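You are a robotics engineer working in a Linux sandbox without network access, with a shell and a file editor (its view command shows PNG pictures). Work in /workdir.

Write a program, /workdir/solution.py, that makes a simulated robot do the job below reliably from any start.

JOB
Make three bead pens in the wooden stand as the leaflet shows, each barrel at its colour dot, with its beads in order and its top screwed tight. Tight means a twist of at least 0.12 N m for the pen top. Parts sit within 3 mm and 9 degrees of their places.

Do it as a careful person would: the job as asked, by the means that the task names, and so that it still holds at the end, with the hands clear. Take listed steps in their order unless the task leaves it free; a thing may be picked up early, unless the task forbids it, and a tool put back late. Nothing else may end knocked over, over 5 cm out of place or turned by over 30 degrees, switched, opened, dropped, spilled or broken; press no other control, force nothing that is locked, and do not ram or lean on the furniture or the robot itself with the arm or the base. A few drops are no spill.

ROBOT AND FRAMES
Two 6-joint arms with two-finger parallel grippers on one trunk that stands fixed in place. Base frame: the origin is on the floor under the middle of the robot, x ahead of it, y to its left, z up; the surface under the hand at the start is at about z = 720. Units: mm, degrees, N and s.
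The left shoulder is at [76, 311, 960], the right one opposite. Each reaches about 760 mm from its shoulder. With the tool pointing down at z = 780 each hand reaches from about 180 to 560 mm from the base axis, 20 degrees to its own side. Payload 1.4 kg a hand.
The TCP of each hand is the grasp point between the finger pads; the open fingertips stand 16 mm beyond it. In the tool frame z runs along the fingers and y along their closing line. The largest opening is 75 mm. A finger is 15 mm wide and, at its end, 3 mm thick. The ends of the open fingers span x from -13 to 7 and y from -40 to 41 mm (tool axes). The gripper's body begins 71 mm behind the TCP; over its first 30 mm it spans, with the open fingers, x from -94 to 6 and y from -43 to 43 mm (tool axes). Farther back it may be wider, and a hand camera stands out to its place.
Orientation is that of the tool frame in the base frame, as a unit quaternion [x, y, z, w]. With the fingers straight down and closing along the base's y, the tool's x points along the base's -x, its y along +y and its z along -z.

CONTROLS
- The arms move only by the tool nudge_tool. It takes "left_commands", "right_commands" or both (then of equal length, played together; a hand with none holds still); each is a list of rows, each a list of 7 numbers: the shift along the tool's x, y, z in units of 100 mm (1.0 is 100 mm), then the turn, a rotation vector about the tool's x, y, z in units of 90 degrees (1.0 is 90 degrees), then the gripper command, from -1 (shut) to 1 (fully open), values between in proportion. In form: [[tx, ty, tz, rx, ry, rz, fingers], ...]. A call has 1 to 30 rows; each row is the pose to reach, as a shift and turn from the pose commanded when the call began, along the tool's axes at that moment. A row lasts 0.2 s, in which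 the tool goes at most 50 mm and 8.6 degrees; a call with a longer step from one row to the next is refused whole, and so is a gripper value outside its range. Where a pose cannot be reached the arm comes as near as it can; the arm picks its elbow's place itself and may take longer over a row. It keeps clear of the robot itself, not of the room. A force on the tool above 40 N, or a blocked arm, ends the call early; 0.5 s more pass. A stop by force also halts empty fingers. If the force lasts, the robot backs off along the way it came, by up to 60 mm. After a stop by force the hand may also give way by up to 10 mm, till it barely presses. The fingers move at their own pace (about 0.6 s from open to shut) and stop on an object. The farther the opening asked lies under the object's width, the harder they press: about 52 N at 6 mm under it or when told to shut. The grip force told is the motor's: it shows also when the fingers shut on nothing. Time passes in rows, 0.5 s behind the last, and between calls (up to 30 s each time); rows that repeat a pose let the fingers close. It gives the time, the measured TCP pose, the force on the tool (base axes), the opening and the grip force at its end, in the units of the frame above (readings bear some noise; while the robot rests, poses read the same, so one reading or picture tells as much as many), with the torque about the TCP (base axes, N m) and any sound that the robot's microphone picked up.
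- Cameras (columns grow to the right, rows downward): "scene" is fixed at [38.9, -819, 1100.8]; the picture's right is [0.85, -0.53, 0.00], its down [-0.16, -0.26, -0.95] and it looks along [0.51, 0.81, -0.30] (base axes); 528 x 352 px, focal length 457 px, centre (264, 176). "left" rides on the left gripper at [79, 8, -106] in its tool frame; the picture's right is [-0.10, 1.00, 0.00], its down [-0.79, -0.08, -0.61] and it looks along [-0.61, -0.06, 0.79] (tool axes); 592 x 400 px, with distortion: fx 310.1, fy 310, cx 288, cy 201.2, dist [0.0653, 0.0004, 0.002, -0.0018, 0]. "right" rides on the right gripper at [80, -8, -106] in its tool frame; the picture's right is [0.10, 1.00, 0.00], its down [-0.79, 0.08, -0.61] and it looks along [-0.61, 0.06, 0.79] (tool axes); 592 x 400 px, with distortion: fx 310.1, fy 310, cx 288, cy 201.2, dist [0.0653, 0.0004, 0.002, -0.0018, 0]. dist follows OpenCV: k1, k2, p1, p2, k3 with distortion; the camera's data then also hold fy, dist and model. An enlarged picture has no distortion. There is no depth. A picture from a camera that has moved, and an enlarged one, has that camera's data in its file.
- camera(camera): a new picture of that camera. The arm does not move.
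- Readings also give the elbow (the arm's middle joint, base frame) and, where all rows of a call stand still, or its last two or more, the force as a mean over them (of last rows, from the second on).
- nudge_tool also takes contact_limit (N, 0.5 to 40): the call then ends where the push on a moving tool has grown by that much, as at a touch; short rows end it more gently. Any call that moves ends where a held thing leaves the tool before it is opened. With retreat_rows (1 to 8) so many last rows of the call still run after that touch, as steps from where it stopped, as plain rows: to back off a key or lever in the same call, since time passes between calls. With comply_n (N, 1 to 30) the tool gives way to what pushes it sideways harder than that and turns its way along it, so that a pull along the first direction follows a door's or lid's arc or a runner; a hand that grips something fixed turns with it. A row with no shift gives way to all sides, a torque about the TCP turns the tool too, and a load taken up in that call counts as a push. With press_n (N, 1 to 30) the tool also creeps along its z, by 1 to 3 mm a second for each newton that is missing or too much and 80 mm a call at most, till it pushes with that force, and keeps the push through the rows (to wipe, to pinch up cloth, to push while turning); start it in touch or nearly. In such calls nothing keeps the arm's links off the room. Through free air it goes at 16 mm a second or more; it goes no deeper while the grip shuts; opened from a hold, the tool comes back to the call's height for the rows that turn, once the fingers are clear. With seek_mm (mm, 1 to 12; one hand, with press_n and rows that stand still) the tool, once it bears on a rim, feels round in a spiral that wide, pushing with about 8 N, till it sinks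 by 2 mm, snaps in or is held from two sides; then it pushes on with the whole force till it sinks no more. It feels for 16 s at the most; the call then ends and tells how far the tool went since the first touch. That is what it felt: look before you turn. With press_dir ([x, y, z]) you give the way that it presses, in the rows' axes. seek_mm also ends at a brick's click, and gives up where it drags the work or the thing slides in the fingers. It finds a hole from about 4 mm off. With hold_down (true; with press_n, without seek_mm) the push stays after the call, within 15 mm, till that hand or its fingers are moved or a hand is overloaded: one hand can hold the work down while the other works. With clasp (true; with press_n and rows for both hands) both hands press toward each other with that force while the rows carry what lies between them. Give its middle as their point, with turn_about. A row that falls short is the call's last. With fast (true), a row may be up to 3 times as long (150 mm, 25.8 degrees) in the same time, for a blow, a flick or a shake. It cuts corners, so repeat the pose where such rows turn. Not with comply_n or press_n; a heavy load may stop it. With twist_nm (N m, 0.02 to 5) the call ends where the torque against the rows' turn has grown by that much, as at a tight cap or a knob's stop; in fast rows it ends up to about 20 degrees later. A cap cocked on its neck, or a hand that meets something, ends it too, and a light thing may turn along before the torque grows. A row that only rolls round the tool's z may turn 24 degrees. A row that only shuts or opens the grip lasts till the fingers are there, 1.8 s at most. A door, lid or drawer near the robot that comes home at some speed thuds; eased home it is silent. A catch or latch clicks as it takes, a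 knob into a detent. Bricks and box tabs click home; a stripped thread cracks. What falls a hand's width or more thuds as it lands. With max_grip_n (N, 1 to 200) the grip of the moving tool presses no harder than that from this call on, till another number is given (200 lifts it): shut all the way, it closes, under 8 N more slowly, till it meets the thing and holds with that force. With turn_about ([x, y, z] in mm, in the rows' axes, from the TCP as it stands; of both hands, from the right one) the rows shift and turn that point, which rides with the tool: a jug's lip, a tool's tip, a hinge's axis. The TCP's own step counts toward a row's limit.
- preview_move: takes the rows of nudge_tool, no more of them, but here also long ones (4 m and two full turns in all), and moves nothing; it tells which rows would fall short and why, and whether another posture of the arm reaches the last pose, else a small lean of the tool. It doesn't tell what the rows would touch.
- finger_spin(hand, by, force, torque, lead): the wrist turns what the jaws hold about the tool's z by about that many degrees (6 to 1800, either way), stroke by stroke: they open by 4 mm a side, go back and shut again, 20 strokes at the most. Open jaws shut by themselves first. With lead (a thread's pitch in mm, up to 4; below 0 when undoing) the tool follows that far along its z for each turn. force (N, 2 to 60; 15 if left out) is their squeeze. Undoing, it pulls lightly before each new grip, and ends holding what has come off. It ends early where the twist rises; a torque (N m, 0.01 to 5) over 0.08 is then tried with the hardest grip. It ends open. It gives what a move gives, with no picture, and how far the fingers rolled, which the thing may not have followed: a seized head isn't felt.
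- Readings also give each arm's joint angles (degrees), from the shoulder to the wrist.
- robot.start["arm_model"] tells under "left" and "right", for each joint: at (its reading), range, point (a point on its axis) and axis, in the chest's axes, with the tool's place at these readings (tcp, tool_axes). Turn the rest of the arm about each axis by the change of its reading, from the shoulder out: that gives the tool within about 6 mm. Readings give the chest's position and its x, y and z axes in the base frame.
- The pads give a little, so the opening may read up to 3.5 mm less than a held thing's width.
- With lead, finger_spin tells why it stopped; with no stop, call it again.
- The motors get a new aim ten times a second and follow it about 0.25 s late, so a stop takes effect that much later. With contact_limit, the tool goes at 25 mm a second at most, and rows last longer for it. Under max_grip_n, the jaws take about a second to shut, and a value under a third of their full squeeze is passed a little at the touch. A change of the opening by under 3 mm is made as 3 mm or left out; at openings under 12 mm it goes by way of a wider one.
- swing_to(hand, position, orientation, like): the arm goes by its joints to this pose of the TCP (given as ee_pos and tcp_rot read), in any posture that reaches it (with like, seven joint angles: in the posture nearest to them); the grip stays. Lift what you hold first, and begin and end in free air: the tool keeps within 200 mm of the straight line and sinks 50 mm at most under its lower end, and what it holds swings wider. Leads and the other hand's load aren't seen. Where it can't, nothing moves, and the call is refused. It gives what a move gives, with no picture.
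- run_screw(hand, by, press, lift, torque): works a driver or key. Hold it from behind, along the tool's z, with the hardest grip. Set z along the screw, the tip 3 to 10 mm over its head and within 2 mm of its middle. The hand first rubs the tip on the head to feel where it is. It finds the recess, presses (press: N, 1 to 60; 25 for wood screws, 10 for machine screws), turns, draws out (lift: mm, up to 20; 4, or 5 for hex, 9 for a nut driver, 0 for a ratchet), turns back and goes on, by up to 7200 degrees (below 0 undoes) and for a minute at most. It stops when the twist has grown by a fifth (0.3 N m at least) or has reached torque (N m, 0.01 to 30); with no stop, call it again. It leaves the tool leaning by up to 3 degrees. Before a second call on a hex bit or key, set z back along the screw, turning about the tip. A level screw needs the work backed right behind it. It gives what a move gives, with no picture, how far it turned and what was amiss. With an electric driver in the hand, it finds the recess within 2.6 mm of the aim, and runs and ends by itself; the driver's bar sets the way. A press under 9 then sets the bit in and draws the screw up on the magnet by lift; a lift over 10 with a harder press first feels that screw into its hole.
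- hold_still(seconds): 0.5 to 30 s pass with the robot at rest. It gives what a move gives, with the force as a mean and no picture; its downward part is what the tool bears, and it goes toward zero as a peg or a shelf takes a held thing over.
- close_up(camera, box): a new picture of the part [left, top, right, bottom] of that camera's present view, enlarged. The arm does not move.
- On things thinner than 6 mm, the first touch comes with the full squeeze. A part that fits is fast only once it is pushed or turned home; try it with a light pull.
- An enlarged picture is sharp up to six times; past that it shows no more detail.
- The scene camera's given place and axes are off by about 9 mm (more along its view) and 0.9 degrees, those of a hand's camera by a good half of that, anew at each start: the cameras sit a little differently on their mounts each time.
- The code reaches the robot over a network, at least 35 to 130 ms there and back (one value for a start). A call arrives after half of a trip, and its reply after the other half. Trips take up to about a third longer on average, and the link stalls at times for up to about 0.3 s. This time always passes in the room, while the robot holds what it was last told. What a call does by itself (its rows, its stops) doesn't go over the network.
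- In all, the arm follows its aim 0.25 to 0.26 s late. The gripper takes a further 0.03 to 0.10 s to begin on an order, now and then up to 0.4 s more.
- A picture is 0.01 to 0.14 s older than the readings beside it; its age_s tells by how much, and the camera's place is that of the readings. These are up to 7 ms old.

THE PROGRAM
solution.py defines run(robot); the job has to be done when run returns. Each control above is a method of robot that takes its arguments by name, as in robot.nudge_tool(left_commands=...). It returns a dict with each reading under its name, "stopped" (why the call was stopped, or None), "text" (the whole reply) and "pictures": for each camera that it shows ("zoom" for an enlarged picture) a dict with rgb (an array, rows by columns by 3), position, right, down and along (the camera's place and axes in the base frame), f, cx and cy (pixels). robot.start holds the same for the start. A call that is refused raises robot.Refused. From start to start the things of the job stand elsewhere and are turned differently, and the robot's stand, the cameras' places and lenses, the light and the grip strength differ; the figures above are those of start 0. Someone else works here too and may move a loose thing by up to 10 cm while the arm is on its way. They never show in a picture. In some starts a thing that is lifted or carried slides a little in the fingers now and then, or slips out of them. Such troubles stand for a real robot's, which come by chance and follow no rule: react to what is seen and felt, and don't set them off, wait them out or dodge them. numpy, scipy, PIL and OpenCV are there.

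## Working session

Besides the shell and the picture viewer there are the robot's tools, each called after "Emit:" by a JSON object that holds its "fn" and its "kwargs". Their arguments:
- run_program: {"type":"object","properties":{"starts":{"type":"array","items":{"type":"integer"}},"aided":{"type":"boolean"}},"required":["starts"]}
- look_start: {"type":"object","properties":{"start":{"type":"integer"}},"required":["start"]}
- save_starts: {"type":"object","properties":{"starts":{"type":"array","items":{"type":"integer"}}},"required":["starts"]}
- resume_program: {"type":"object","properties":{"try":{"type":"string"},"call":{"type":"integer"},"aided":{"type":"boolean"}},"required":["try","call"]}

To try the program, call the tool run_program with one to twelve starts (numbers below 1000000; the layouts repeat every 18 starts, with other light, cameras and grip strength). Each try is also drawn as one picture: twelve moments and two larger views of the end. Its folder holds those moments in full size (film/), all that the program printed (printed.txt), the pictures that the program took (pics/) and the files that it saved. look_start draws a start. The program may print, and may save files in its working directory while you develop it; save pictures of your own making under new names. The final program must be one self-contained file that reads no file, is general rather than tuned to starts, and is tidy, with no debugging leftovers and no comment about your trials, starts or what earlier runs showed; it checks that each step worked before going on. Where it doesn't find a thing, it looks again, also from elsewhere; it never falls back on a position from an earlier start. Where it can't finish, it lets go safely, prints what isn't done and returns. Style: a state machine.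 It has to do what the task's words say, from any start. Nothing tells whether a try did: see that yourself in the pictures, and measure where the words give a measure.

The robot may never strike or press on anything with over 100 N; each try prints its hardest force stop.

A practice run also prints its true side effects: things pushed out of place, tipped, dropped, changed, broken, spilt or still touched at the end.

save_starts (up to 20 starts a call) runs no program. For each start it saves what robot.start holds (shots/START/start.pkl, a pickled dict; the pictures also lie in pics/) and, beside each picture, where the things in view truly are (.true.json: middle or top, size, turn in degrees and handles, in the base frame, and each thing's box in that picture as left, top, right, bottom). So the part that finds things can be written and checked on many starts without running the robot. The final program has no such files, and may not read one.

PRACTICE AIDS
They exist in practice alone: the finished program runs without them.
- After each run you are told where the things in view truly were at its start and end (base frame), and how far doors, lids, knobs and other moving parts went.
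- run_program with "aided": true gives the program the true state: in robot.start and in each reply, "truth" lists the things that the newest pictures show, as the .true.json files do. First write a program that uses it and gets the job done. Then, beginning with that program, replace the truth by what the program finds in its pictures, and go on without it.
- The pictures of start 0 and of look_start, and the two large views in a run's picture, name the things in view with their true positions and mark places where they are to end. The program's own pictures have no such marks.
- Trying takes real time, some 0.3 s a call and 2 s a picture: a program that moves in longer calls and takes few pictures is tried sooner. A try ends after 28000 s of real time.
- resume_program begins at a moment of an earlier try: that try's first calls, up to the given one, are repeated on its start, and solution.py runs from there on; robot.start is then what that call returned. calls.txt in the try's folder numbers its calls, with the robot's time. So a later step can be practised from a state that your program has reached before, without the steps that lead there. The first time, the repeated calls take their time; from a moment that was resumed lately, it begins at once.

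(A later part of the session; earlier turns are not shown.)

```bash
cd /workdir; cat src/50_room.py src/55_grips.py src/60_survey.py
```

```text
# ---------------------------------------------------------------- the room and ways through it

@dataclass(eq=False)
class Part:
    """A loose bead, top or barrel. Its mark lies rise above its middle; axis is None while unknown."""
    kind: str
    mark: Mark
    rise: float = 0.0
    axis: np.ndarray = None
    facing: float = 0.0

    @property
    def centre(self):
        return self.mark.at - self.rise * UP

    @property
    def shape(self):
        return KINDS[self.kind][0]

    @property
    def upright(self):
        return self.axis is not None and self.axis[2] > 0.98


@dataclass(eq=False)
class Pen:
    """A place in the stand and what has been built there."""
    colour: str
    socket: Mark
    seated: bool = False
    layers: int = 0
    tight: bool = False

    @property
    def neck(self):
        return self.socket.at * [1, 1, 0] + (SOCKET_FLOOR_Z + BARREL_LENGTH - COLLAR) * UP

    @property
    def tip(self):
        return self.neck + (COLLAR + ROD_LENGTH) * UP


def finger_points(opening):
    """Points on the skin of both fingers, in the tool's frame."""
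    return np.array([(x, side * (opening / 2 + y), z) for z, front, thickness in FINGER
                     for x in np.linspace(FINGERTIP[0], front, 3 + int(-front / 14))
                     for side in (-1, 1) for y in (0, thickness / 2, thickness)])


def hand_balls():
    """Balls (x, y, z, radius) that fill the gripper's body, its motor and its camera."""
    body = [(x, y, -86, 17) for x in (-8, -32, -56, -80) for y in (-30, 0, 30)]
    motor = [(-44, 0, z, 36) for z in (-125, -160)]
    bracket = [(x, 0, z, 12) for x, z in ((10, -150), (35, -143), (60, -135))]
    camera = [(x, y, z, 6) for x, z in ((94, -102), (101, -112), (76, -132), (69, -122)) for y in (-16, 0, 16)]
    return np.array(body + motor + bracket + camera, float)


def body(arm, q, opening, load=()):
    """Centres and radii of balls that stand for an arm at joint angles q, with what it carries."""
    p, rot, _, joints = arm.chain.links(q + arm.bend(q))
    fingers = finger_points(opening)
    balls = np.vstack([np.c_[fingers, np.zeros(len(fingers))], hand_balls(), *load])
    share = np.linspace(0, 1, 5)[:, None]
    links = [joints[..., None, k, :] * (1 - share) + joints[..., None, k + 1, :] * share for k in (2, 3)]
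    centres = np.concatenate([p[..., None, :] + balls[:, :3] @ rot.swapaxes(-1, -2), *links], -2)
    return centres, np.r_[balls[:, 3], np.full(10, 45.0)]


def box_distance(points, low, high):
    out = np.maximum(low - points, points - high)
    return np.linalg.norm(np.maximum(out, 0), axis=-1) + np.minimum(out.max(-1), 0)


class Room:
    """What is known to stand where, and which poses and paths keep clear of it."""

    def __init__(self, arms):
        self.arms = arms
        self.pens, self.parts, self.barrels = [], [], []
        self.origin, self.axes = np.array([520.0, 0.0, 0.0]), np.eye(3)

    def other(self, arm):
        return self.arms[arm is self.arms[0]]

    def align(self):
        """Takes the board's place from the sockets."""
        at = np.array(sorted((pen.socket.at for pen in self.pens), key=lambda p: p[1]))
        self.origin, self.axes = at.mean(0) * [1, 1, 0], turn(UP, heading(at[-1] - at[0]) - 90)

    def on_board(self, points):
        return self.origin + np.asarray(points, float) @ self.axes.T

    def local(self, points):
        return (points - self.origin) @ self.axes

    def off_mat(self, points):
        """How far points are outside the mat's edge; below zero within."""
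        return box_distance(self.local(points)[..., :2], *MAT[:, :2])

    def floor(self, points):
        return np.where(self.off_mat(points) < 0, MAT_Z, TABLE_Z)

    def gaps(self, points, ignore=()):
        """The distance of points from the nearest thing on the table."""
        posts = [(part.centre, 0, 9.5) for part in self.parts if part not in ignore]
        for barrel in self.barrels:
            if barrel not in ignore:
                posts += [(barrel.mark.at - 75 * UP, 75, 5), (barrel.mark.at, COLLAR + ROD_LENGTH, 2)]
        for pen in self.pens:
            if pen.seated and pen not in ignore:
                posts += [(pen.neck - 50 * UP, 50, 5), (pen.neck + 10 * UP, 54, 9.5 if pen.layers else 2)]
        local = self.local(points)
        gaps = box_distance(points, *PEDESTAL)
        for low, high in FIXTURES:
            gaps = np.minimum(gaps, box_distance(local, low, high))
        for foot, height, radius in posts:
            gaps = np.minimum(gaps, box_distance(points, foot, foot + height * UP) - radius)
        return gaps

    def clearance(self, arm, q, opening, ignore=(), load=(), hands_gap=20.0):
        """How far an arm at q keeps from everything; fingertips count as 6 mm off the mat when on it."""
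        centres, radii = body(arm, q, opening, load)
        local = self.local(centres)
        floor = np.minimum(box_distance(local, *MAT), box_distance(local, *TABLE)) + 6 * (radii == 0)
        other = self.other(arm)
        their_centres, their_radii = body(other, other.q, other.width)
        hands = np.min([cKDTree(their_centres[their_radii == r]).query(centres, distance_upper_bound=150)[0] - r
                        for r in np.unique(their_radii)], 0) - hands_gap
        return (np.minimum.reduce([self.gaps(centres, ignore), floor, hands]) - radii).min(-1)

    @staticmethod
    def postures(arm, p, rot):
        """Joint angles for tool poses, and a cost that is endless out of reach and grows near limits."""
        q, miss = arm.joints_for(p, rot)
        limits = arm.chain.limits + np.outer(np.arange(6) == 2, [16, -18])
        room = np.minimum(q - limits[:, 0], limits[:, 1] - q).min(-1)
        return q, np.where((miss < 0.5) & (room > 4), np.maximum(1 - room / 24, 0) ** 2 * 3, np.inf)

    def way_to(self, arm, p, yaw, tilt, ignore=(), load=(), hands_gap=20.0):
        """A joint path to a pose: the lowest that keeps clear, or else the one that keeps clearest."""
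        here, axes = arm.pose()
        ends = [(here, *yaw_and_tilt(axes)), (p, yaw, tilt)]
        best = None
        for height, back in [(0, 0)] + list(itertools.product((810, 870, 930, 980), (0, 50, 110))):
            stops = []
            for at, its_yaw, its_tilt in ends:
                if at[2] < height - 10:
                    top = at * [1, 1, 0] + height * UP - back * unit((at - arm.chain.base) * [1, 1, 0])
                    stops.append((top, its_yaw, its_tilt))
            if height and not stops:
                continue
            path, miss = arm.route(stops + ends[1:])
            if miss.max() > 1 or path[:, 2].max() > 160:
                continue
            whole = np.vstack([arm.q, path])
            gaps = self.clearance(arm, whole, max(arm.width, arm.opening), ignore, load, hands_gap)
            steps = np.linalg.norm(np.diff(arm.chain.pose(whole)[0], axis=0), axis=1)
            gone = np.r_[0, np.cumsum(steps)]
            need = np.minimum(28, np.minimum(gaps[0] + 0.2 * gone, gaps[-1] + 0.2 * (gone[-1] - gone)) - 4)
            spare = (gaps - need).min()
            if spare >= 0:
                return path
            if gaps[1:-1].min(initial=99) > 4 and (best is None or spare > best[0]):
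                best = spare, path
        if best is None:
            raise Trouble("no clear way for the %s arm" % arm.side)
        return best[1]

    def viewpoints(self, arm, target, yaw, tilt, distance, ignore=(), sway=(40, 20, 70)):
        """Tool poses (position, yaw, tilt) that show the target, those nearest to the wish first."""
        steps = np.array(list(itertools.product(*(np.linspace(-1, 1, n) for n in (9, 7, 5)))))
        yaws, tilts, distances = (steps * sway + [yaw, tilt, distance]).T
        rot = attitude(yaws, tilts)
        eye = target - distances[:, None] * (rot @ arm.mount_axes @ unit(np.array([0, -0.33, 1])))
        p = eye - rot @ arm.mount_at
        q, cost = self.postures(arm, p, rot)
        cost = cost + (steps ** 2) @ [3, 1.5, 1]
        for k in np.argsort(cost)[:np.isfinite(cost).sum()]:
            sight = target + np.linspace(25, distances[k], 40)[:, None] * unit(eye[k] - target)
            if self.gaps(sight, ignore).min() > 4 and self.clearance(arm, q[k], arm.opening) > 25:
                yield p[k], yaws[k], tilts[k]

@dataclass
class Grip:
    """A way to take a part: the tool's pose on it."""
    arm: Arm
    p: np.ndarray
    yaw: float
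    tilt: float
    cost: float

    @property
    def rot(self):
        return attitude(self.yaw, self.tilt)


def jaws_for(shape):
    return shape.width + 10


def pinch_poses(room, centre, shape, yaws, tilts):
    """Where the TCP goes to pinch a part low down, and by how much the mat's edge keeps it higher."""
    rot = attitude(yaws, tilts)
    lift = 2.5 if shape is CAP else 0.4 if shape is FLAT else 1.0
    corner = centre - (7.2 - 0.155 * np.abs(tilts))[:, None] * level(yaws)
    corner[:, 2] = centre[2] - shape.height / 2 + lift
    p = corner - rot @ (FINGERTIP * [1, 0, 1])
    tips = p[:, None] + finger_points(jaws_for(shape))[:58] @ rot.swapaxes(-1, -2)
    floor = np.where(room.off_mat(tips) < 2, MAT_Z, TABLE_Z)
    raised = np.maximum((floor + 0.4 - tips[..., 2]).max(1), 0)
    return p + raised[:, None] * UP, raised


def grips(room, arm, part, tilts, yaws=None):
    """The ways in which an arm can take a part, with their costs."""
    azimuth = heading(part.centre - arm.chain.base)
    if yaws is None and part.shape is FACETED:
        yaws = (part.facing + 30 + np.add.outer(np.arange(0, 360, 60), [-9, 0, 9])).ravel()
    elif yaws is None:
        yaws = azimuth + np.arange(-90, 91, 10)
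    yaws, tilts = (grid.ravel() for grid in np.meshgrid(yaws, tilts))
    swing = np.abs(wrap(yaws - azimuth))
    p, raised = pinch_poses(room, part.centre, part.shape, yaws, tilts)
    q, cost = room.postures(arm, np.array([p, p + 50 * UP]), attitude(yaws, tilts))
    cost = cost.mean(0) + (swing / 50) ** 2 + np.where(raised < 5, raised / 1.5, np.inf)
    usable = np.flatnonzero(np.isfinite(cost))
    if len(usable) == 0:
        return []
    gaps = room.clearance(arm, q[0, usable], jaws_for(part.shape), [part], hands_gap=-np.inf)
    return [Grip(arm, p[k], yaws[k], tilts[k], cost[k] + max(6 - gap, 0) ** 2 / 3)
            for k, gap in zip(usable, gaps) if gap > 0]


def threading_yaws(room, arm, pen, tilts):
    """For each tilt the best heading of an arm at a pen's rod, and its cost."""
    swings = np.arange(-30, 31, 10)
    yaws = heading(pen.tip - arm.chain.base) + swings
    rot = attitude(*np.meshgrid(yaws, tilts))
    p = pen.tip + np.array([30, -8])[:, None, None, None] * UP - rot @ [2, 0, 12]
    cost = room.postures(arm, p, rot)[1].max(0) + (swings / 25) ** 2
    return {tilt: (yaws[row.argmin()], row.min()) for tilt, row in zip(tilts, cost)}

# ---------------------------------------------------------------- looking round

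class Scout:
    """Moves the cameras about, and keeps the room and the calibration up with what they show."""

    def __init__(self, robot):
        self.arms = [Arm(robot, side) for side in ("left", "right")]
        self.room = Room(self.arms)
        self.calibration = Calibration(self.arms)
        self.tips = []

    # ---- moving

    def travel(self, arm, p, yaw, tilt, **care):
        for _ in range(2):
            if arm.follow(self.room.way_to(arm, p, yaw, tilt, **care)):
                return
        raise Trouble("the %s arm did not get through" % arm.side)

    def park(self, arm):
        self.travel(arm, np.array([255.0, 410.0 * arm.sign, 960.0]), 20.0 * arm.sign, 5.0)

    def face(self, arm, target, yaw, tilt, distance, **wishes):
        """Brings an arm's camera to bear on a target; tells whether it could."""
        for pose in itertools.islice(self.room.viewpoints(arm, target, yaw, tilt, distance, **wishes), 3):
            try:
                self.travel(arm, *pose)
                return True
            except Trouble:
                continue
        return False

    def azimuth(self, arm, point):
        return heading(point - arm.chain.base)

    # ---- the first survey

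    def measure_fingers(self, arm):
        """Notes where the open fingertips show, until they have been seen well twice."""
        if sum(seen.view.arm is arm for seen in self.tips) < 4:
            view = arm.look(2.4, at=arm.locate(FINGERTIP * [1, 0, 1]))
            pair = [fingertip(view, side, arm.width) for side in (-1, 1)]
            if all(pair):
                self.tips += pair

    def find_stand(self):
        """Sets the board's rough place from the first sockets that a wide picture shows."""
        views, found = [], []
        for x, y, tilt in ((290, 200, 8), (350, 150, 20), (240, 150, 0), (380, 300, 20)):
            for arm in self.arms:
                arm.opening = FULL_OPENING
                at = np.array([x, y * arm.sign, 960.0])
                self.travel(arm, at, -20.0 * arm.sign, tilt)
                views.append(arm.look())
                arm.white = mat_colour([view for view in views if view.arm is arm])
                self.measure_fingers(arm)
                found += sockets(views[-1])
            if len(found) >= 2:
                break
        else:
            raise Trouble("the stand is not to be seen")
        offsets = {colour + " socket": (1 - k) * SOCKET_PITCH for k, colour in enumerate(LEAFLET)}
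        self.room.origin = np.median([seen.anchor * [1, 1, 0] - [0, offsets[seen.kind], 0] for seen in found], 0)
        return views

    def sweep(self, arm):
        """Pictures of an arm's half of the board, in postures like those of its work."""
        views = []
        for x, y, swing, tilt, distance in ((-155, 330, 0, 0, 280), (10, 320, -15, 15, 260), (0, 90, 15, 20, 270),
                                            (-150, 100, 25, 0, 280), (-15, 0, -15, 35, 240)):
            target = self.room.on_board([x, y * arm.sign, STAND_TOP_Z + 5])
            if self.face(arm, target, self.azimuth(arm, target) + swing * arm.sign, tilt, distance):
                views += [arm.look()] + [arm.look(2.4, centre=np.array([column, 0])) for column in (172, 412)]
                self.measure_fingers(arm)
        return views

    def survey(self):
        views = self.find_stand()
        for arm in self.arms:
            self.park(self.room.other(arm))
            views += self.sweep(arm)
            arm.white = mat_colour([view for view in views if view.arm is arm and view.f < 400])
        self.calibrate(views)
        self.list_barrels(views)
        return views

    def calibrate(self, views):
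        """Calibrates on the things that are one of a kind, then on all sockets and upright beads."""
        seen = [one for view in views for one in sockets(view) + upright_beads(view)]
        single = [one for one in seen if sum(one.kind in layers for layers in LEAFLET.values()) < 2]
        for chosen, apart, leeway in ((single, np.inf, 2.0), (seen, 7.0, 0.3)):
            self.calibration = Calibration(self.arms)
            for one in self.tips:
                self.calibration.add(one, noise=0.12)
            groups = self.group(chosen, apart)
            marks = [self.mark(group, leeway) for group in groups]
            self.room.pens = []
            for colour in LEAFLET:
                own = [mark for mark, group in zip(marks, groups) if group[0].kind == colour + " socket"]
                if not own:
                    raise Trouble("the %s dot is not to be seen" % colour)
                self.room.pens.append(Pen(colour, own[0]))
            row = sorted((pen.socket for pen in self.room.pens), key=lambda mark: mark.at[1])
            self.calibration.spans = [(a, b, SOCKET_PITCH) for a, b in zip(row, row[1:])]
            self.calibration.solve(12)
            self.room.align()
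            for view in views:
                view.place()
        self.room.parts = [Part(group[0].kind, mark, KINDS[group[0].kind][0].mouth, UP)
                           for mark, group in zip(marks, groups) if group[0].kind in KINDS]

    def resting(self, seen):
        """Where the anchor of something seen is, given that it rests on the mat or on the table."""
        at = seen.view.on_level(seen.pixel, seen.anchor[2])
        if seen.kind in KINDS and self.room.off_mat(at) > 2:
            return seen.view.on_level(seen.pixel, seen.anchor[2] - MAT_Z + TABLE_Z)
        return at

    def group(self, seen, apart):
        """Sorts sightings into groups that show the same thing, the best seen first."""
        groups = []
        for one in sorted(seen, key=lambda one: -one.score):
            for group in groups:
                if group[0].kind == one.kind and np.linalg.norm(self.resting(group[0]) - self.resting(one)) < apart:
                    group.append(one)
                    break
            else:
                groups.append([one])
        return sorted(groups, key=lambda group: -sum(one.score for one in group))

    def mark(self, group, leeway):
        """A new mark for a group of sightings, which go into the calibration."""
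        at = np.median([self.resting(one) for one in group], 0)
        at[2] = self.resting(group[0])[2]
        mark = Mark(at, 4.0 if group[0].kind in KINDS and abs(self.room.off_mat(at)) < 9 else leeway)
        for one in group:
            self.calibration.add(one, mark, 0.3 + 0.3 / one.view.scale(at))
        return mark

    def list_barrels(self, views):
        neck = self.room.on_board(RACK + (BARREL_LENGTH - COLLAR) * UP)
        seen = [one for view in views if view.shows(neck, -60) for one in barrels_near(view, neck)]
        self.room.barrels = []
        for colour in LEAFLET:
            for group in self.group([one for one in seen if one.kind == colour + " barrel"], 7.0)[:1]:
                self.room.barrels.append(Part(colour, self.mark(group, 1.5), axis=UP))
        self.calibration.solve(2)
```

```bash
cd /workdir; cat b.sh dev/hooks.py dev/t_barrel0.py dev/t_bead.py dev/t_screw.py dev/r1.py dev/data.py dev/pics.py dev/calls.py dev/jl.py; cat /tmp/pr.py
```

```text
#!/bin/bash
cd /workdir; cat src/[0-8]*.py "$@" > solution.py; python3 -m py_compile solution.py

import pickle,time,os,io
np.set_printoptions(precision=2,suppress=True,linewidth=160)
VIEWS=[]; CALLS=[]; TAG=['']; ARMS={}
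_vi=View.__init__
def _vinit(self,arm,q,picture):
    _vi(self,arm,q,picture)
    VIEWS.append(dict(side=arm.side,q=q.copy(),errors=arm.errors.copy(),white=arm.white.copy(),width=arm.width,pic={k:v for k,v in picture.items() if k!='rgb'},t=arm.reply['time_s'],tag=TAG[0],call=COUNT[0]))
View.__init__=_vinit
COUNT=[0]
_rd=Arm.read
def _read(self,reply):
    _rd(self,reply); p,rot=self.pose()
    if CALLS: CALLS[-1].update(side=self.side,p=p,yt=np.array(yaw_and_tilt(rot)),q=self.q.copy(),aim=self.aim.copy(),aimp=self.true_pose(self.aim)[0],force=self.force,torque=np.array(reply[self.side+'_ft_torque']),w=self.width,sq=self.squeeze)
Arm.read=_read
class Proxy:
    def __init__(s,robot): s._r=robot; s.start=robot.start; s.Refused=robot.Refused
    def __getattr__(s,name):
        f=getattr(s._r,name)
        def g(**k):
            COUNT[0]+=1
            fr=sys._getframe(1); st=[]
            while fr and len(st)<5: st.append(fr.f_code.co_name); fr=fr.f_back
            e=dict(n=COUNT[0],name=name,tag=TAG[0],stack='<'.join(st),rows=len(k.get('left_commands',k.get('right_commands',[])))); CALLS.append(e)
            r=f(**k)
            e.update(t=r.get('time_s'),stopped=r.get('stopped'),notes=[l for l in r['text'].split('\n') if not l.startswith(('left_','right_','time_s','chest'))][:4] if name not in('close_up','camera') else [],truth=r.get('truth'))
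            return r
        return g
import sys
def save_log(robot,**more):
    pickle.dump(dict(views=VIEWS,calls=CALLS,start=START[0],**more),open('log.pkl','wb'))
START=[None]
def wrap_robot(robot):
    START[0]=robot.start; return Proxy(robot)
def _names(): return {id(v):k for k,v in globals().items() if isinstance(v,(type,Shape)) and getattr(v,'__module__','')==View.__module__}
def snap(obj,label=''):
    names=_names()
    class P(pickle.Pickler):
        def persistent_id(s,o):
            if isinstance(o,Proxy): return 'robot'
            if isinstance(o,np.ndarray) and o.ndim==3 and o.dtype==np.uint8: return 'none'
            return names.get(id(o))
    with open('snap_%d.pkl'%COUNT[0],'wb') as f: P(f,4).dump((obj,COUNT[0],START[0]))
    if label: print('snap',COUNT[0],label)
def unsnap(robot,path):
    class U(pickle.Unpickler):
        def persistent_load(s,k): return robot if k=='robot' else None if k=='none' else globals()[k]
    obj,COUNT[0],START[0]=U(open(path,'rb')).load(); return obj
def show(arm,tag=''):
    p,rot=arm.pose(); r=arm.reply
    print(tag,r['time_s'],arm.side[0],p,np.array(yaw_and_tilt(rot)),'F',arm.force,'w',arm.width,arm.squeeze,r['stopped'] or '')
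def tell(robot,name,near,tag=''):
    for cam in ('left','right','scene'):
        T=robot.camera(camera=cam).get('truth') or []
        c=[t for t in T if name in t['name'] and np.linalg.norm(np.array(t['centre'])-near)<35]
        if c: break
    print('  truth',tag,[(t['name'],t['centre'],t['tilt'],t['yaw']) for t in c])
def resume(robot):
    import glob
    for f in sorted(glob.glob('/workdir/runs/*/snap_*.pkl'),key=os.path.getmtime)[::-1][:60]:
        try: obj=unsnap(robot,f)
        except Exception as e: continue
        if all(np.abs(np.array(robot.start[a.side+'_joint angles'])[JOINTS]-a.q).max()<0.6 for a in obj.arms) and abs(max(a.reply['time_s'] for a in obj.arms)-robot.start['time_s'])<3:
            print('resumed',f); return obj
    raise SystemExit('no snapshot')
def put_barrel(s,robot,pen):
    room=s.room; arm=s.arms[1]; other=s.arms[0]
    barrel=[b for b in room.barrels if b.kind==pen.colour][0]
    drop=15.
    best=None
    for tilt in (45,50,55,60):
        for swing in (0,-10,10,-20,20):
            at=barrel.mark.at-drop*UP; yaw=s.azimuth(arm,at)*0.5+swing; to=pen.neck-drop*UP; yaw2=s.azimuth(arm,to)
            q,c=room.postures(arm,np.array([at,at+50*UP,to+15*UP,to+45*UP]),attitude(np.array([yaw,yaw,yaw2,yaw2]),tilt))
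            if np.isfinite(c).all():
                gap=room.clearance(arm,q[:1],30,(barrel,))[0]; gap2=room.clearance(arm,q[2:3],30,(barrel,))[0]
                cost=c.sum()+max(0,15-gap)+max(0,12-gap2)+abs(swing)/20+abs(tilt-45)/10
                if best is None or cost<best[0]: best=(cost,tilt,yaw,yaw2,gap,gap2)
    _,tilt,yaw,yaw2,g1,g2=best
    rot=attitude(yaw,tilt); arm.opening=32
    at=barrel.mark.at-drop*UP
    s.travel(arm,at-40*level(yaw)+15*UP,yaw,tilt)
    TAG[0]='pre'; v=arm.look(3,at=barrel.mark.at-10*UP)
    seen=barrel_near(v,barrel.kind,barrel.mark.at,6)
    if seen: s.calibration.add(seen,barrel.mark,0.3); s.calibration.solve(2)
    at=barrel.mark.at-drop*UP
    arm.go((at,yaw,tilt),pace=8); ok=arm.settle(at,rot,across=1.0,along=2)
    p,R=arm.pose(); neck=R.T@(barrel.mark.at-p); up=R.T@UP
    arm.grip(0)
    room.barrels.remove(barrel)
    arm.go((p+50*UP,yaw,tilt),pace=6)
    load=[np.r_[neck+k*up,5] for k in range(-75,64,10)]
    rot=attitude(yaw2,tilt); foot=neck-77*up
    goal=pen.socket.at-3*UP
    s.travel(arm,goal+25*UP-rot@foot,yaw2,tilt,load=load)
    ok=hover(arm,goal,rot,foot,8,0.8)
    p0=arm.locate(foot); arm.dip(p0[2]-goal[2]+16,foot); d=arm.locate(foot)-p0; F=arm.force
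    arm.grip(16); arm.grip(30); p,R=arm.pose()
    arm.go((p-35*level(yaw2),yaw2,tilt),pace=10); pen.seated=True
    TAG[0]='seated'; v=arm.look(2,at=pen.neck+20*UP); seen=barrel_near(v,pen.colour,pen.neck,8)
    print(pen.colour,'tilt',tilt,'down',d,'F',F,'seen',seen and Patch(v,pen.neck).flat(v.at+v.ray(seen.pixel)*100))
TIP=FINGERTIP*[1,0,1]
def facing_of(view,part):
    patch=Patch(view,part.centre)
    return fit_outline(patch,part.centre,part.shape,2.0)[2]
def hover(arm,goal,rot,point,height,across,along=2.5):
    q=arm.joints_for(goal-rot@point,rot)[0]; arc=arm.arc(point,q)
    gate=goal-height*arc
    if np.linalg.norm(arm.locate(point)-gate)>8: arm.go((gate-rot@point,*yaw_and_tilt(rot)),pace=6)
    return arm.settle(gate,rot,point,way=unit(arc),across=across,along=along)
def touch_down(arm,floor):
    z=arm.locate(TIP)[2]; m=[arm.dip(z-floor,TIP)]
    for _ in range(5):
        m.append(arm.dip(3.0,TIP,again=True))
        if m[-1]<1.2: break
    return np.array(m)
def pick(s,robot,part,pen,tilts=(10,15,20,25,30,35,40)):
    room=s.room
    def plan():
        best=None
        for arm in s.arms:
            ty=threading_yaws(room,arm,pen,tilts)
            for g in grips(room,arm,part,tilts):
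                c=g.cost+ty[g.tilt][1]+((g.tilt-20)/15)**2
                if np.isfinite(c) and (best is None or c<best[0]): best=(c,g,ty[g.tilt][0])
        return best
    for attempt in range(2):
        best=plan()
        if best is None: print('no plan',part.kind); return None
        c,g,yaw2=best; arm=g.arm
        s.park(room.other(arm))
        arm.opening=jaws_for(part.shape)
        s.travel(arm,g.p+45*UP,g.yaw,g.tilt)
        TAG[0]='pre '+part.kind; v=arm.look(3.5,at=part.centre)
        if part.kind=='top': seen=top_near(v,part.centre,6)
        else: seen=min((b for b in upright_beads(v) if b.kind==part.kind),key=lambda b:np.linalg.norm(b.anchor-part.mark.at),default=None)
        print(part.kind,arm.side,g.yaw.round(),g.tilt,'seen',seen and s.resting(seen)-part.mark.at)
        if seen: s.calibration.add(seen,part.mark,0.15); s.calibration.solve(2); v.place()
        if part.shape is not FACETED: break
        part.facing=facing_of(v,part)
        if abs(wrap(g.yaw-part.facing-30,60))<12: break
    p=pinch_poses(room,part.centre,part.shape,np.array([g.yaw]),np.array([g.tilt]))[0][0]
    floor=part.centre[2]-part.shape.height/2
    goal=p+g.rot@TIP; goal[2]=floor
    arm.go((p+20*UP,g.yaw,g.tilt),pace=12)
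    t=arm.reply['time_s']; ok=hover(arm,goal,g.rot,TIP,6,1.2)
    m=touch_down(arm,floor); dz=arm.locate(TIP)[2]-floor
    TAG[0]='low '+part.kind; v=arm.look(4,at=part.centre)
    c=part.centre+dz*UP; patch=Patch(v,c,detail=6.); shift,score,_=fit_outline(patch,c,part.shape,4)
    c2=v.on_level(patch.pixel(shift),c[2])
    P,R=arm.pose(); hold=R.T@(c2-P); up=R.T@UP
    VIEWS[-1].update(hold=hold,up=up,kind=part.kind)
    arm.grip(0,max_grip_n=20); P2,R2=arm.pose(); print('   low',ok,'%.0fs'%(arm.reply['time_s']-t),m,'dz %.1f'%dz,'off',turn(UP,-g.yaw)@(c2-c),'%.2f'%score,'hold',hold,'w',arm.width,arm.squeeze)
    room.parts.remove(part)
    arm.go((P2+10*UP,g.yaw,g.tilt),pace=4); arm.go((P2+45*UP,g.yaw,g.tilt),pace=12)
    if arm.width<8: return None
    return arm,hold*[1,0,1],up,yaw2,g.tilt
def crossing(rays):
    A=sum(np.eye(3)-np.outer(d,d) for o,d in rays); b=sum((np.eye(3)-np.outer(d,d))@o for o,d in rays)
    return np.linalg.solve(A,b)
def measure(s,part,pen,arm,hold,up,tag):
    other=s.room.other(arm); p,R=arm.pose(); c=p+R@hold
    bare=ROD_LENGTH-sum(KINDS[k][0].height for k in LEAFLET[pen.colour][:pen.layers])
    rods=[];beads=[];sc=[]
    for a,zoom in ((arm,3.5),(other,6)):
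        TAG[0]=tag+(' own ' if a is arm else ' obs ')+part.kind; v=a.look(zoom,at=pen.tip)
        VIEWS[-1].update(hold=hold,up=up,tip=pen.tip,p=p,R=R,bare=bare,kind=part.kind,jaws=arm.width)
        r=rod_near(v,pen.tip,min(bare-4,35),7)
        patch=Patch(v,c,detail=6.); shift,score,_=fit_outline(patch,c,part.shape,5,frame(R@up))
        beads.append((v.at,v.ray(patch.pixel(shift)))); sc+=[r.score if r else 0,score]
        if r: rods.append(np.r_[patch.right,patch.right@(v.at+v.ray(r.pixel)*np.linalg.norm(pen.tip-v.at))])
    bead=crossing(beads)
    tip=np.r_[np.linalg.solve(np.array(rods)[:,:2],np.array(rods)[:,3]),pen.tip[2]] if len(rods)==2 else pen.tip
    print('   ',tag,'tip',(tip-pen.tip)[:2],'bead',R.T@(bead-c),'rel',bead-tip,np.array(sc))
    return tip,R.T@(bead-p),bead-tip
def thread(s,robot,part,pen,arm,hold,up,yaw,tilt,release=True):
    room=s.room; other=room.other(arm); h=part.shape.height/2
    rot=attitude(yaw,tilt); goal=pen.tip+(h+8)*UP
    s.travel(arm,goal+20*UP-rot@hold,yaw,tilt,load=[np.r_[hold,9]])
    arm.go((goal-rot@hold,yaw,tilt),pace=5)
    okf=s.face(other,pen.tip,yaw+95*arm.sign,48,260,ignore=[pen])
    for attempt in range(3):
        tip,hold,rel=measure(s,part,pen,arm,hold,up,'a')
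        t=arm.reply['time_s']; ok=hover(arm,tip+(h-0.5)*UP,rot,hold,4.5,0.5,1.5); print('   over',ok,'%.0fs'%(arm.reply['time_s']-t),'w',arm.width)
        if not release: return tip,hold
        p0=arm.locate(hold); m=arm.dip(p0[2]-tip[2]+3,hold,pace=2); print('   down',arm.locate(hold)-p0,arm.force)
        _,_,rel=measure(s,part,pen,arm,hold,up,'c')
        if np.hypot(*rel[:2])<1.3 and rel[2]<h-3: break
        arm.dip(rel[2]-h-8,hold)
    arm.grip(30); p,R=arm.pose()
    arm.go((p+25*UP-15*level(yaw),yaw,tilt),pace=10); pen.layers+=1
    TAG[0]='after '+part.kind; other.look(4,at=pen.tip-30*UP)
def st(robot,arm,pen,tag):
    v=arm.look(5,at=pen.tip-10*UP); T=CALLS[-1]['truth'] or []
    c=[t for t in T if np.linalg.norm(np.array(t['centre'])[:2]-pen.tip[:2])<15 and ('top' in t['name'] or 'barrel' in t['name'])]
    print('  ',tag,[(t['name'][4:],t['centre'][2],t['tilt'],t['yaw']) for t in c])
def stroke_path(arm,pivot,hold,yaw,tilt,pace=4.):
    y0=yaw_and_tilt(arm.pose()[1])[0]; n=int(abs(yaw-y0)/pace)+1
    rot=attitude(np.linspace(y0,yaw,n+1)[1:],tilt)
    return arm.joints_for(pivot-rot@hold,rot)[0]
def swing(arm,pivot,hold,yaw,tilt,pace=4.,**k):
    return arm.follow(stroke_path(arm,pivot,hold,yaw,tilt,pace),**k)
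def mutual(a,b):
    (ca,ra),(cb,rb)=a,b
    return np.min([cKDTree(ca[ra==r]).query(cb,distance_upper_bound=120)[0]-r-rb for r in np.unique(ra)],0).min(-1)
def notes(r): return [l for l in r['text'].split('\n') if not l.startswith(('left_','right_','chest','time'))]
import re
def probe(robot,arm,p,rot,way,step):
    p0,R0=arm.chain.pose(arm.aim)
    safe=np.array([400.,p[1]*0.5-150,980])
    pts=[safe,p]+[p+way*step*k for k in range(1,29)]
    rows=[np.r_[(x-p0)@R0/100,rotvec(R0.T@rot)/90,-1].tolist() for x in pts]
    try: t=robot.preview_move(**{arm.side+'_commands':rows})['text']
    except robot.Refused as e: t='refused '+str(e)
    return pts,t
def run(robot):
    robot=wrap_robot(robot); s=Scout(robot); out=[]
    s.park(s.arms[0]); arm=s.arms[1]; arm.opening=0; s.travel(arm,np.array([400.,-200,980]),0,10)
    rng=np.random.default_rng(0)
    for k in range(140):
        yaw=rng.uniform(10,100); tilt=rng.uniform(-25,75); z=rng.uniform(720,900); y=rng.uniform(-150,120); way=np.array([-1.,0,0]); x=400
        if k%4==0:
            way=-UP; x=rng.uniform(60,300); z=1060; y=rng.uniform(-50,100)
        rot=attitude(yaw,tilt); p=np.array([x,y,z])
        pts,t=probe(robot,arm,p,rot,way,10)
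        if k<4: print(t[:500])
        m=re.search(r'row (\d+)',t)
        if m and 3<int(m.group(1)):
            pts,t=probe(robot,arm,pts[int(m.group(1))-4],rot,way,1.2)
        out.append((pts,rot,t))
    pickle.dump(dict(out=out,start=robot.start),open('probe.pkl','wb'))
import sys,pickle,glob,json,os
import numpy as np
from PIL import Image
sys.path.insert(0,'/workdir')
def build(extra=()):
    src=''.join(open(f).read() for f in sorted(glob.glob('/workdir/src/[0-8]*.py'))+list(extra))
    open('/tmp/S_%d.py'%os.getpid(),'w').write(src)
    import importlib.util
    sp=importlib.util.spec_from_file_location('S','/tmp/S_%d.py'%os.getpid()); m=importlib.util.module_from_spec(sp); sys.modules['S']=m; sp.loader.exec_module(m)
    return m
class Fake:
    class Refused(Exception): pass
    def __init__(s,start): s.start=start
def truth(n):
    out={}
    for f in glob.glob('/workdir/shots/%d/pics/*.true.json'%(n%18)):
        for t in json.load(open(f))['things']:
            out[(t['name'],tuple(t['centre']))]=t
    return list(out.values())
def load(S,folder,own=False):
    L=pickle.load(open(folder+'/log.pkl','rb'))
    robot=Fake(L['start'])
    arms={h:S.Arm(robot,h) for h in ('left','right')}
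    files=sorted(glob.glob(folder+'/pics/*_zoom.png'),key=lambda f:int(os.path.basename(f).split('_')[0]))
    views=[]
    for f,v in zip(files[-len(L['views']):],L['views']):
        pic=dict(v['pic'],rgb=np.array(Image.open(f).convert('RGB')))
        if own: arms[v['side']].errors=v['errors']
        w=S.View(arms[v['side']],v['q'],pic); w.tag=v['tag']; w.file=f; w.width=v['width']; w.meta=v
        views.append(w)
    return L,arms,views
def calibrated(S,n):
    L,arms,views=load(S,'/workdir/runs/011_start%d'%n)
    for h in arms: arms[h].white=S.mat_colour([v for v in views if v.arm.side==h and v.tag=='wide'])
    seen=[]; tips=[]
    for v in views:
        if v.tag=='tips': tips+=[S.fingertip(v,s,v.width) for s in (-1,1)]
        else: seen+=S.sockets(v)+(S.upright_beads(v))
    for gate in (1000,8):
        cal=S.Calibration(list(arms.values()))
        for s in tips:
            if s: cal.add(s,None,0.1)
        marks=[]
        for s in seen:
            if gate>100 and s.kind in('white','gold'): continue
            s.view.place(); s.anchor=s.view.on_level(s.pixel,s.anchor[2])
            near=[m for k,m in marks if k==s.kind and np.linalg.norm(m.at-s.anchor)<gate]
            if not near: marks.append((s.kind,S.Mark(s.anchor,0.3))); near=[marks[-1][1]]
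            cal.add(s,near[0],0.4 if s.view.tag=='tile' else 0.6)
        cal.solve(12)
    for v in views: v.place()
    return arms,views,marks,cal
import sys,pickle,glob,os,re
sys.path.insert(0,'/workdir')
from PIL import Image,ImageDraw
run,pat=sys.argv[1],sys.argv[2]; cols=int(sys.argv[3]) if len(sys.argv)>3 else 4; sc=float(sys.argv[4]) if len(sys.argv)>4 else 0.6
L=pickle.load(open('/workdir/runs/%s/log.pkl'%run,'rb'))
files=sorted(glob.glob('/workdir/runs/%s/pics/*_zoom.png'%run),key=lambda f:int(os.path.basename(f).split('_')[0]))[-len(L['views']):]
it=[(f,v) for f,v in zip(files,L['views']) if re.search(pat,'%d %s'%(v['call'],v['tag']))]
w,h=int(592*sc),int(400*sc); W=Image.new('RGB',(w*min(cols,len(it)),h*((len(it)+cols-1)//cols))); d=ImageDraw.Draw(W)
for k,(f,v) in enumerate(it):
    W.paste(Image.open(f).convert('RGB').rotate(180).resize((w,h),Image.LANCZOS),(k%cols*w,k//cols*h)); d.text((k%cols*w+2,k//cols*h+2),'%d %s %s'%(v['call'],v['side'][0],v['tag']),fill=(255,0,0))
W.save('/tmp/m.png'); print(len(it))
import sys,pickle,numpy as np
np.set_printoptions(precision=1,suppress=True,linewidth=200)
L=pickle.load(open('/workdir/runs/%s/log.pkl'%sys.argv[1],'rb'))
a,b=int(sys.argv[2]),int(sys.argv[3])
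for c in L['calls']:
    if a<=c['n']<=b:
        print(c['n'],c.get('t'),c['name'][:5],c['rows'],c['stack'].replace('play<','')[:34],*([c['side'][0],c['p'],c['yt'],'aim',c['aimp']-c['p'],'F',c['force'],'w',c['w']] if 'p' in c else []),c.get('stopped') or '',[n[:110] for n in c.get("notes",[]) if "allow a turn" not in n] or '')
import sys,pickle,numpy as np
np.set_printoptions(precision=2,suppress=True,linewidth=200,sign=' ',floatmode='fixed')
L=pickle.load(open('/workdir/runs/%s/log.pkl'%sys.argv[1],'rb'))
a,b=int(sys.argv[2]),int(sys.argv[3]); last={}
for c in L['calls']:
    if 'p' not in c: continue
    l=last.get(c['side']); last[c['side']]=c
    if a<=c['n']<=b and l:
        print(c['n'],c['side'][0],c['rows'],c['stack'].replace('play<','')[:12],'dq',c['q']-l['q'],'aim-q',c['aim']-c['q'],'dp',(c['p']-l['p']).round(1))
import sys,re; sys.path.insert(0,'/workdir/dev')
from data import *
S=build(); from S import *
np.set_printoptions(precision=0,suppress=True,linewidth=160)
D=pickle.load(open(sys.argv[1],'rb')); arm=Arm(Fake(D['start']),'right'); arm.errors*=0
nf=len(finger_points(0)); names=['finger']*nf+['body']*12+['motor']*2+['bracket']*3+['camera']*12+['fore']*5+['wrist']*5
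res=[]
for pts,rot,t in D['out']:
    m=re.search(r'\(row (\d+): ([^;]*); short by ([\d.]+) mm',t)
    if not m or 'body' not in m.group(2) or int(m.group(1))<3 or np.linalg.norm(pts[3]-pts[2])>2: continue
    way=unit(pts[3]-pts[2]); p=pts[int(m.group(1))-1]-way*float(m.group(3))
    q,miss=arm.chain.solve(p,rot); c,r=body(arm,q,0)
    d=box_distance(c,np.array([-200,-420,833.]),np.array([160,420,893.]))-r; k=d.argmin()
    res.append((names[k],'down' if way[2] else 'back',round(d[k]),np.array(yaw_and_tilt(rot)),p,(c[k]-p)@rot,c[k][2].round()))
for r in sorted(res,key=lambda r:(r[0],r[1],r[3][1])): print(*r)
```

View /workdir/start0/pics/000_scene.png

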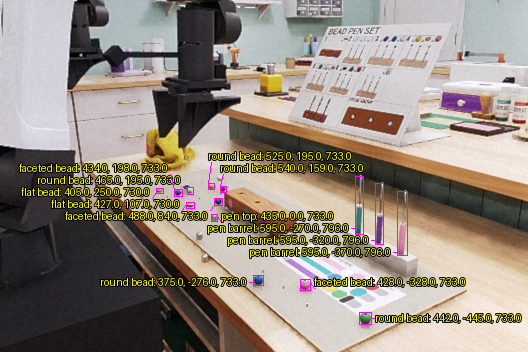

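```bash
cd /workdir; python3 /tmp/pr.py runs/024_start15/probe.pkl; ls runs/023_start11 runs/023_start11/film
```

```text
body back -18 [95. -5.] [ 196. -144.  812.] [-80.  30. -86.] 891.0
body back -5 [82. -2.] [200. -37. 785.] [ -8.  30. -86.] 871.0
body back -6 [85.  1.] [200. -96. 747.] [ -8.  30. -86.] 834.0
body back 0 [94. 14.] [211.  87. 750.] [-80.  30. -86.] 852.0
body back -6 [89. 26.] [201. 119. 782.] [ -8.  30. -86.] 863.0
body back -6 [83. 31.] [205. -39. 772.] [ -8.  30. -86.] 850.0
body back -8 [97. 31.] [201. -85. 767.] [-80.  30. -86.] 882.0
body back 2 [98. 32.] [211.  59. 721.] [-80.  30. -86.] 837.0
body back 1 [72. 34.] [213.  31. 741.] [-32.  30. -86.] 830.0
body back -5 [81. 36.] [ 208. -118.  754.] [ -8.  30. -86.] 829.0
body back -10 [97. 42.] [190.  77. 816.] [ -8.  30. -86.] 885.0
body back -5 [88. 45.] [204.  57. 773.] [ -8.  30. -86.] 839.0
body back -6 [87. 57.] [205. -24. 790.] [ -8.  30. -86.] 844.0
bracket back 24 [30. 31.] [290.  43. 722.] [  60.   -0. -135.] 807.0
bracket back 13 [48. 34.] [265. 102. 742.] [  60.   -0. -135.] 821.0
bracket back 19 [30. 37.] [289.  75. 735.] [  35.   -0. -143.] 828.0
bracket back 16 [37. 42.] [290. 104. 756.] [  60.   -0. -135.] 816.0
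bracket back 5 [58. 54.] [253.  48. 795.] [  60.   -0. -135.] 827.0
bracket back -3 [16. 58.] [304. -62. 789.] [  35.   -0. -143.] 834.0
bracket back 3 [46. 66.] [277.   6. 821.] [  35.   -0. -143.] 847.0
camera back -17 [36.  3.] [192.   6. 785.] [  94.  -16. -102.] 882.0
camera back -22 [63.  9.] [203.  90. 790.] [  94.   16. -102.] 877.0
camera back -12 [29. 11.] [267. -74. 760.] [ 101.   16. -112.] 852.0
camera back 4 [11. 12.] [287.  26. 734.] [ 101.   16. -112.] 824.0
camera back -13 [51. 14.] [245.  52. 762.] [ 101.   16. -112.] 845.0
camera back -19 [50. 16.] [241. -88. 775.] [ 101.   16. -112.] 856.0
camera back -23 [74. 21.] [192.  63. 811.] [  94.   16. -102.] 873.0
camera back -4 [54. 23.] [ 247. -108.  766.] [ 101.   16. -112.] 831.0
camera back -1 [49. 26.] [260.  61. 755.] [  76.   16. -132.] 840.0
camera back -34 [27. 28.] [ 213. -126.  814.] [  94.   16. -102.] 861.0
camera back -7 [34. 29.] [287. 101. 800.] [ 101.   16. -112.] 849.0
camera back -20 [83. 35.] [179.  97. 838.] [ 101.   16. -112.] 871.0
camera back -34 [59. 36.] [193. -47. 830.] [ 101.   16. -112.] 861.0
camera back 6 [20. 37.] [310.  16. 795.] [ 101.   16. -112.] 822.0
camera back -35 [72. 40.] [180. -45. 844.] [  94.   16. -102.] 862.0
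camera back -30 [22. 41.] [ 176. -106.  855.] [  94.  -16. -102.] 869.0
camera back -18 [84. 43.] [165.  55. 871.] [  94.   16. -102.] 881.0
camera back -15 [31. 45.] [289. -97. 845.] [ 101.   16. -112.] 854.0
camera back 4 [14. 46.] [319.  73. 822.] [ 101.   16. -112.] 827.0
camera back 4 [11. 47.] [321.  27. 842.] [ 101.   16. -112.] 844.0
camera back 2 [22. 47.] [311. -66. 815.] [  76.   16. -132.] 849.0
camera back -10 [65. 48.] [234. 102. 818.] [  76.   16. -132.] 850.0
camera back -2 [35. 48.] [295.  93. 822.] [  76.   16. -132.] 854.0
camera back 0 [23. 50.] [311. -34. 840.] [ 101.   16. -112.] 835.0
camera back -29 [16. 52.] [163. -42. 868.] [ 101.  -16. -112.] 856.0
camera back -15 [74. 54.] [209. -63. 864.] [  76.   16. -132.] 880.0
camera back -3 [17. 63.] [313. -79. 890.] [  76.   16. -132.] 883.0
camera back 0 [25. 63.] [311.   0. 862.] [  76.   16. -132.] 853.0
camera back -12 [70. 71.] [220.  52. 887.] [  76.   16. -132.] 858.0
camera back -3 [26. 71.] [304. -20. 864.] [  76.   16. -132.] 834.0
camera back -1 [23. 72.] [308.  72. 880.] [  76.   16. -132.] 848.0
camera down -35 [37. 17.] [221.  47. 785.] [ 101.   16. -112.] 862.0
camera down -34 [21. 18.] [230. -15. 785.] [ 101.   16. -112.] 861.0
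camera down -29 [14. 48.] [233. -48. 856.] [ 101.  -16. -112.] 856.0
camera down -28 [56. 57.] [192. -21. 878.] [  94.   16. -102.] 855.0
camera down -24 [74. 59.] [198.  35. 885.] [ 101.   16. -112.] 855.0
camera down -31 [54. 64.] [197.  -2. 898.] [  94.  -16. -102.] 858.0
camera down -32 [47. 66.] [160.  74. 903.] [  94.   16. -102.] 859.0
camera down -34 [50. 70.] [209.  99. 915.] [  94.   16. -102.] 861.0
camera down -34 [54. 73.] [125.  79. 920.] [  94.   16. -102.] 861.0
finger back -6 [58. -2.] [ 170. -104.  860.] [  6.  16. -21.] 881.0
finger back -5 [69.  1.] [166. -77. 875.] [ 6. 10. -7.] 882.0
finger back -11 [58. 11.] [179.  32. 835.] [  6.  27. -44.] 877.0
finger back -10 [78. 19.] [ 184. -116.  826.] [  6.  29. -62.] 883.0
finger back -10 [95. 21.] [169. -16. 856.] [  6.  20. -29.] 881.0
finger back 0 [61. 23.] [ 177. -127.  882.] [  6.  13. -14.] 892.0
finger back -19 [78. 26.] [ 145. -132.  887.] [ 6.  4. 12.] 874.0
finger back -10 [64. 27.] [166.  26. 870.] [  6.  13. -14.] 880.0
finger back -15 [62. 29.] [181.  55. 841.] [  6.  27. -44.] 877.0
finger back -14 [18. 33.] [176.  65. 852.] [  6.  23. -36.] 879.0
finger back -12 [60. 34.] [ 164. -111.  873.] [  6.  13. -14.] 881.0
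finger back 14 [62. 35.] [ 189. -130.  893.] [  6.  13. -14.] 901.0
finger down -25 [60. 14.] [142.  -5. 877.] [6. 5. 7.] 868.0
finger down -30 [71. 32.] [101. -28. 877.] [ 6. -4. 12.] 863.0
finger down -13 [18. 33.] [177.  98. 851.] [  6.  23. -36.] 878.0
finger down -30 [84. 33.] [ 77. -47. 877.] [ 1.  3. 16.] 863.0
finger down -14 [72. 34.] [171.  -7. 855.] [  6.  20. -29.] 876.0
finger down -30 [75. 40.] [119.  36. 876.] [ 6. -4. 12.] 863.0
finger down -30 [58. 56.] [101.   9. 877.] [ 6.  3. 16.] 863.0
fore back 3 [74. 68.] [291.  47. 741.] [ -49.   30. -234.] 873.0
fore back -31 [61. 74.] [243.  78. 797.] [ -44.   -6. -240.] 907.0
motor back -10 [63. 45.] [222. -66. 745.] [ -44.    0. -160.] 889.0
motor back -14 [55. 49.] [235. -45. 752.] [ -44.   -0. -160.] 889.0
motor back -27 [32. 68.] [279.  59. 799.] [ -44.   -0. -160.] 899.0
wrist back -14 [68. 48.] [220. -55. 735.] [ -65.    4. -203.] 919.0
wrist back -20 [34. 58.] [284.   8. 751.] [ -60.  -19. -217.] 917.0
runs/023_start11:
calls.txt
film
film.png
log.pkl
pics
printed.txt
solution.py

runs/023_start11/film:
00_167s.png
01_167s.png
02_167s.png
03_178s.png
04_178s.png
05_178s.png
06_178s.png
07_178s.png
08_178s.png
09_180s.png
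10_180s.png
11_180s.png
```

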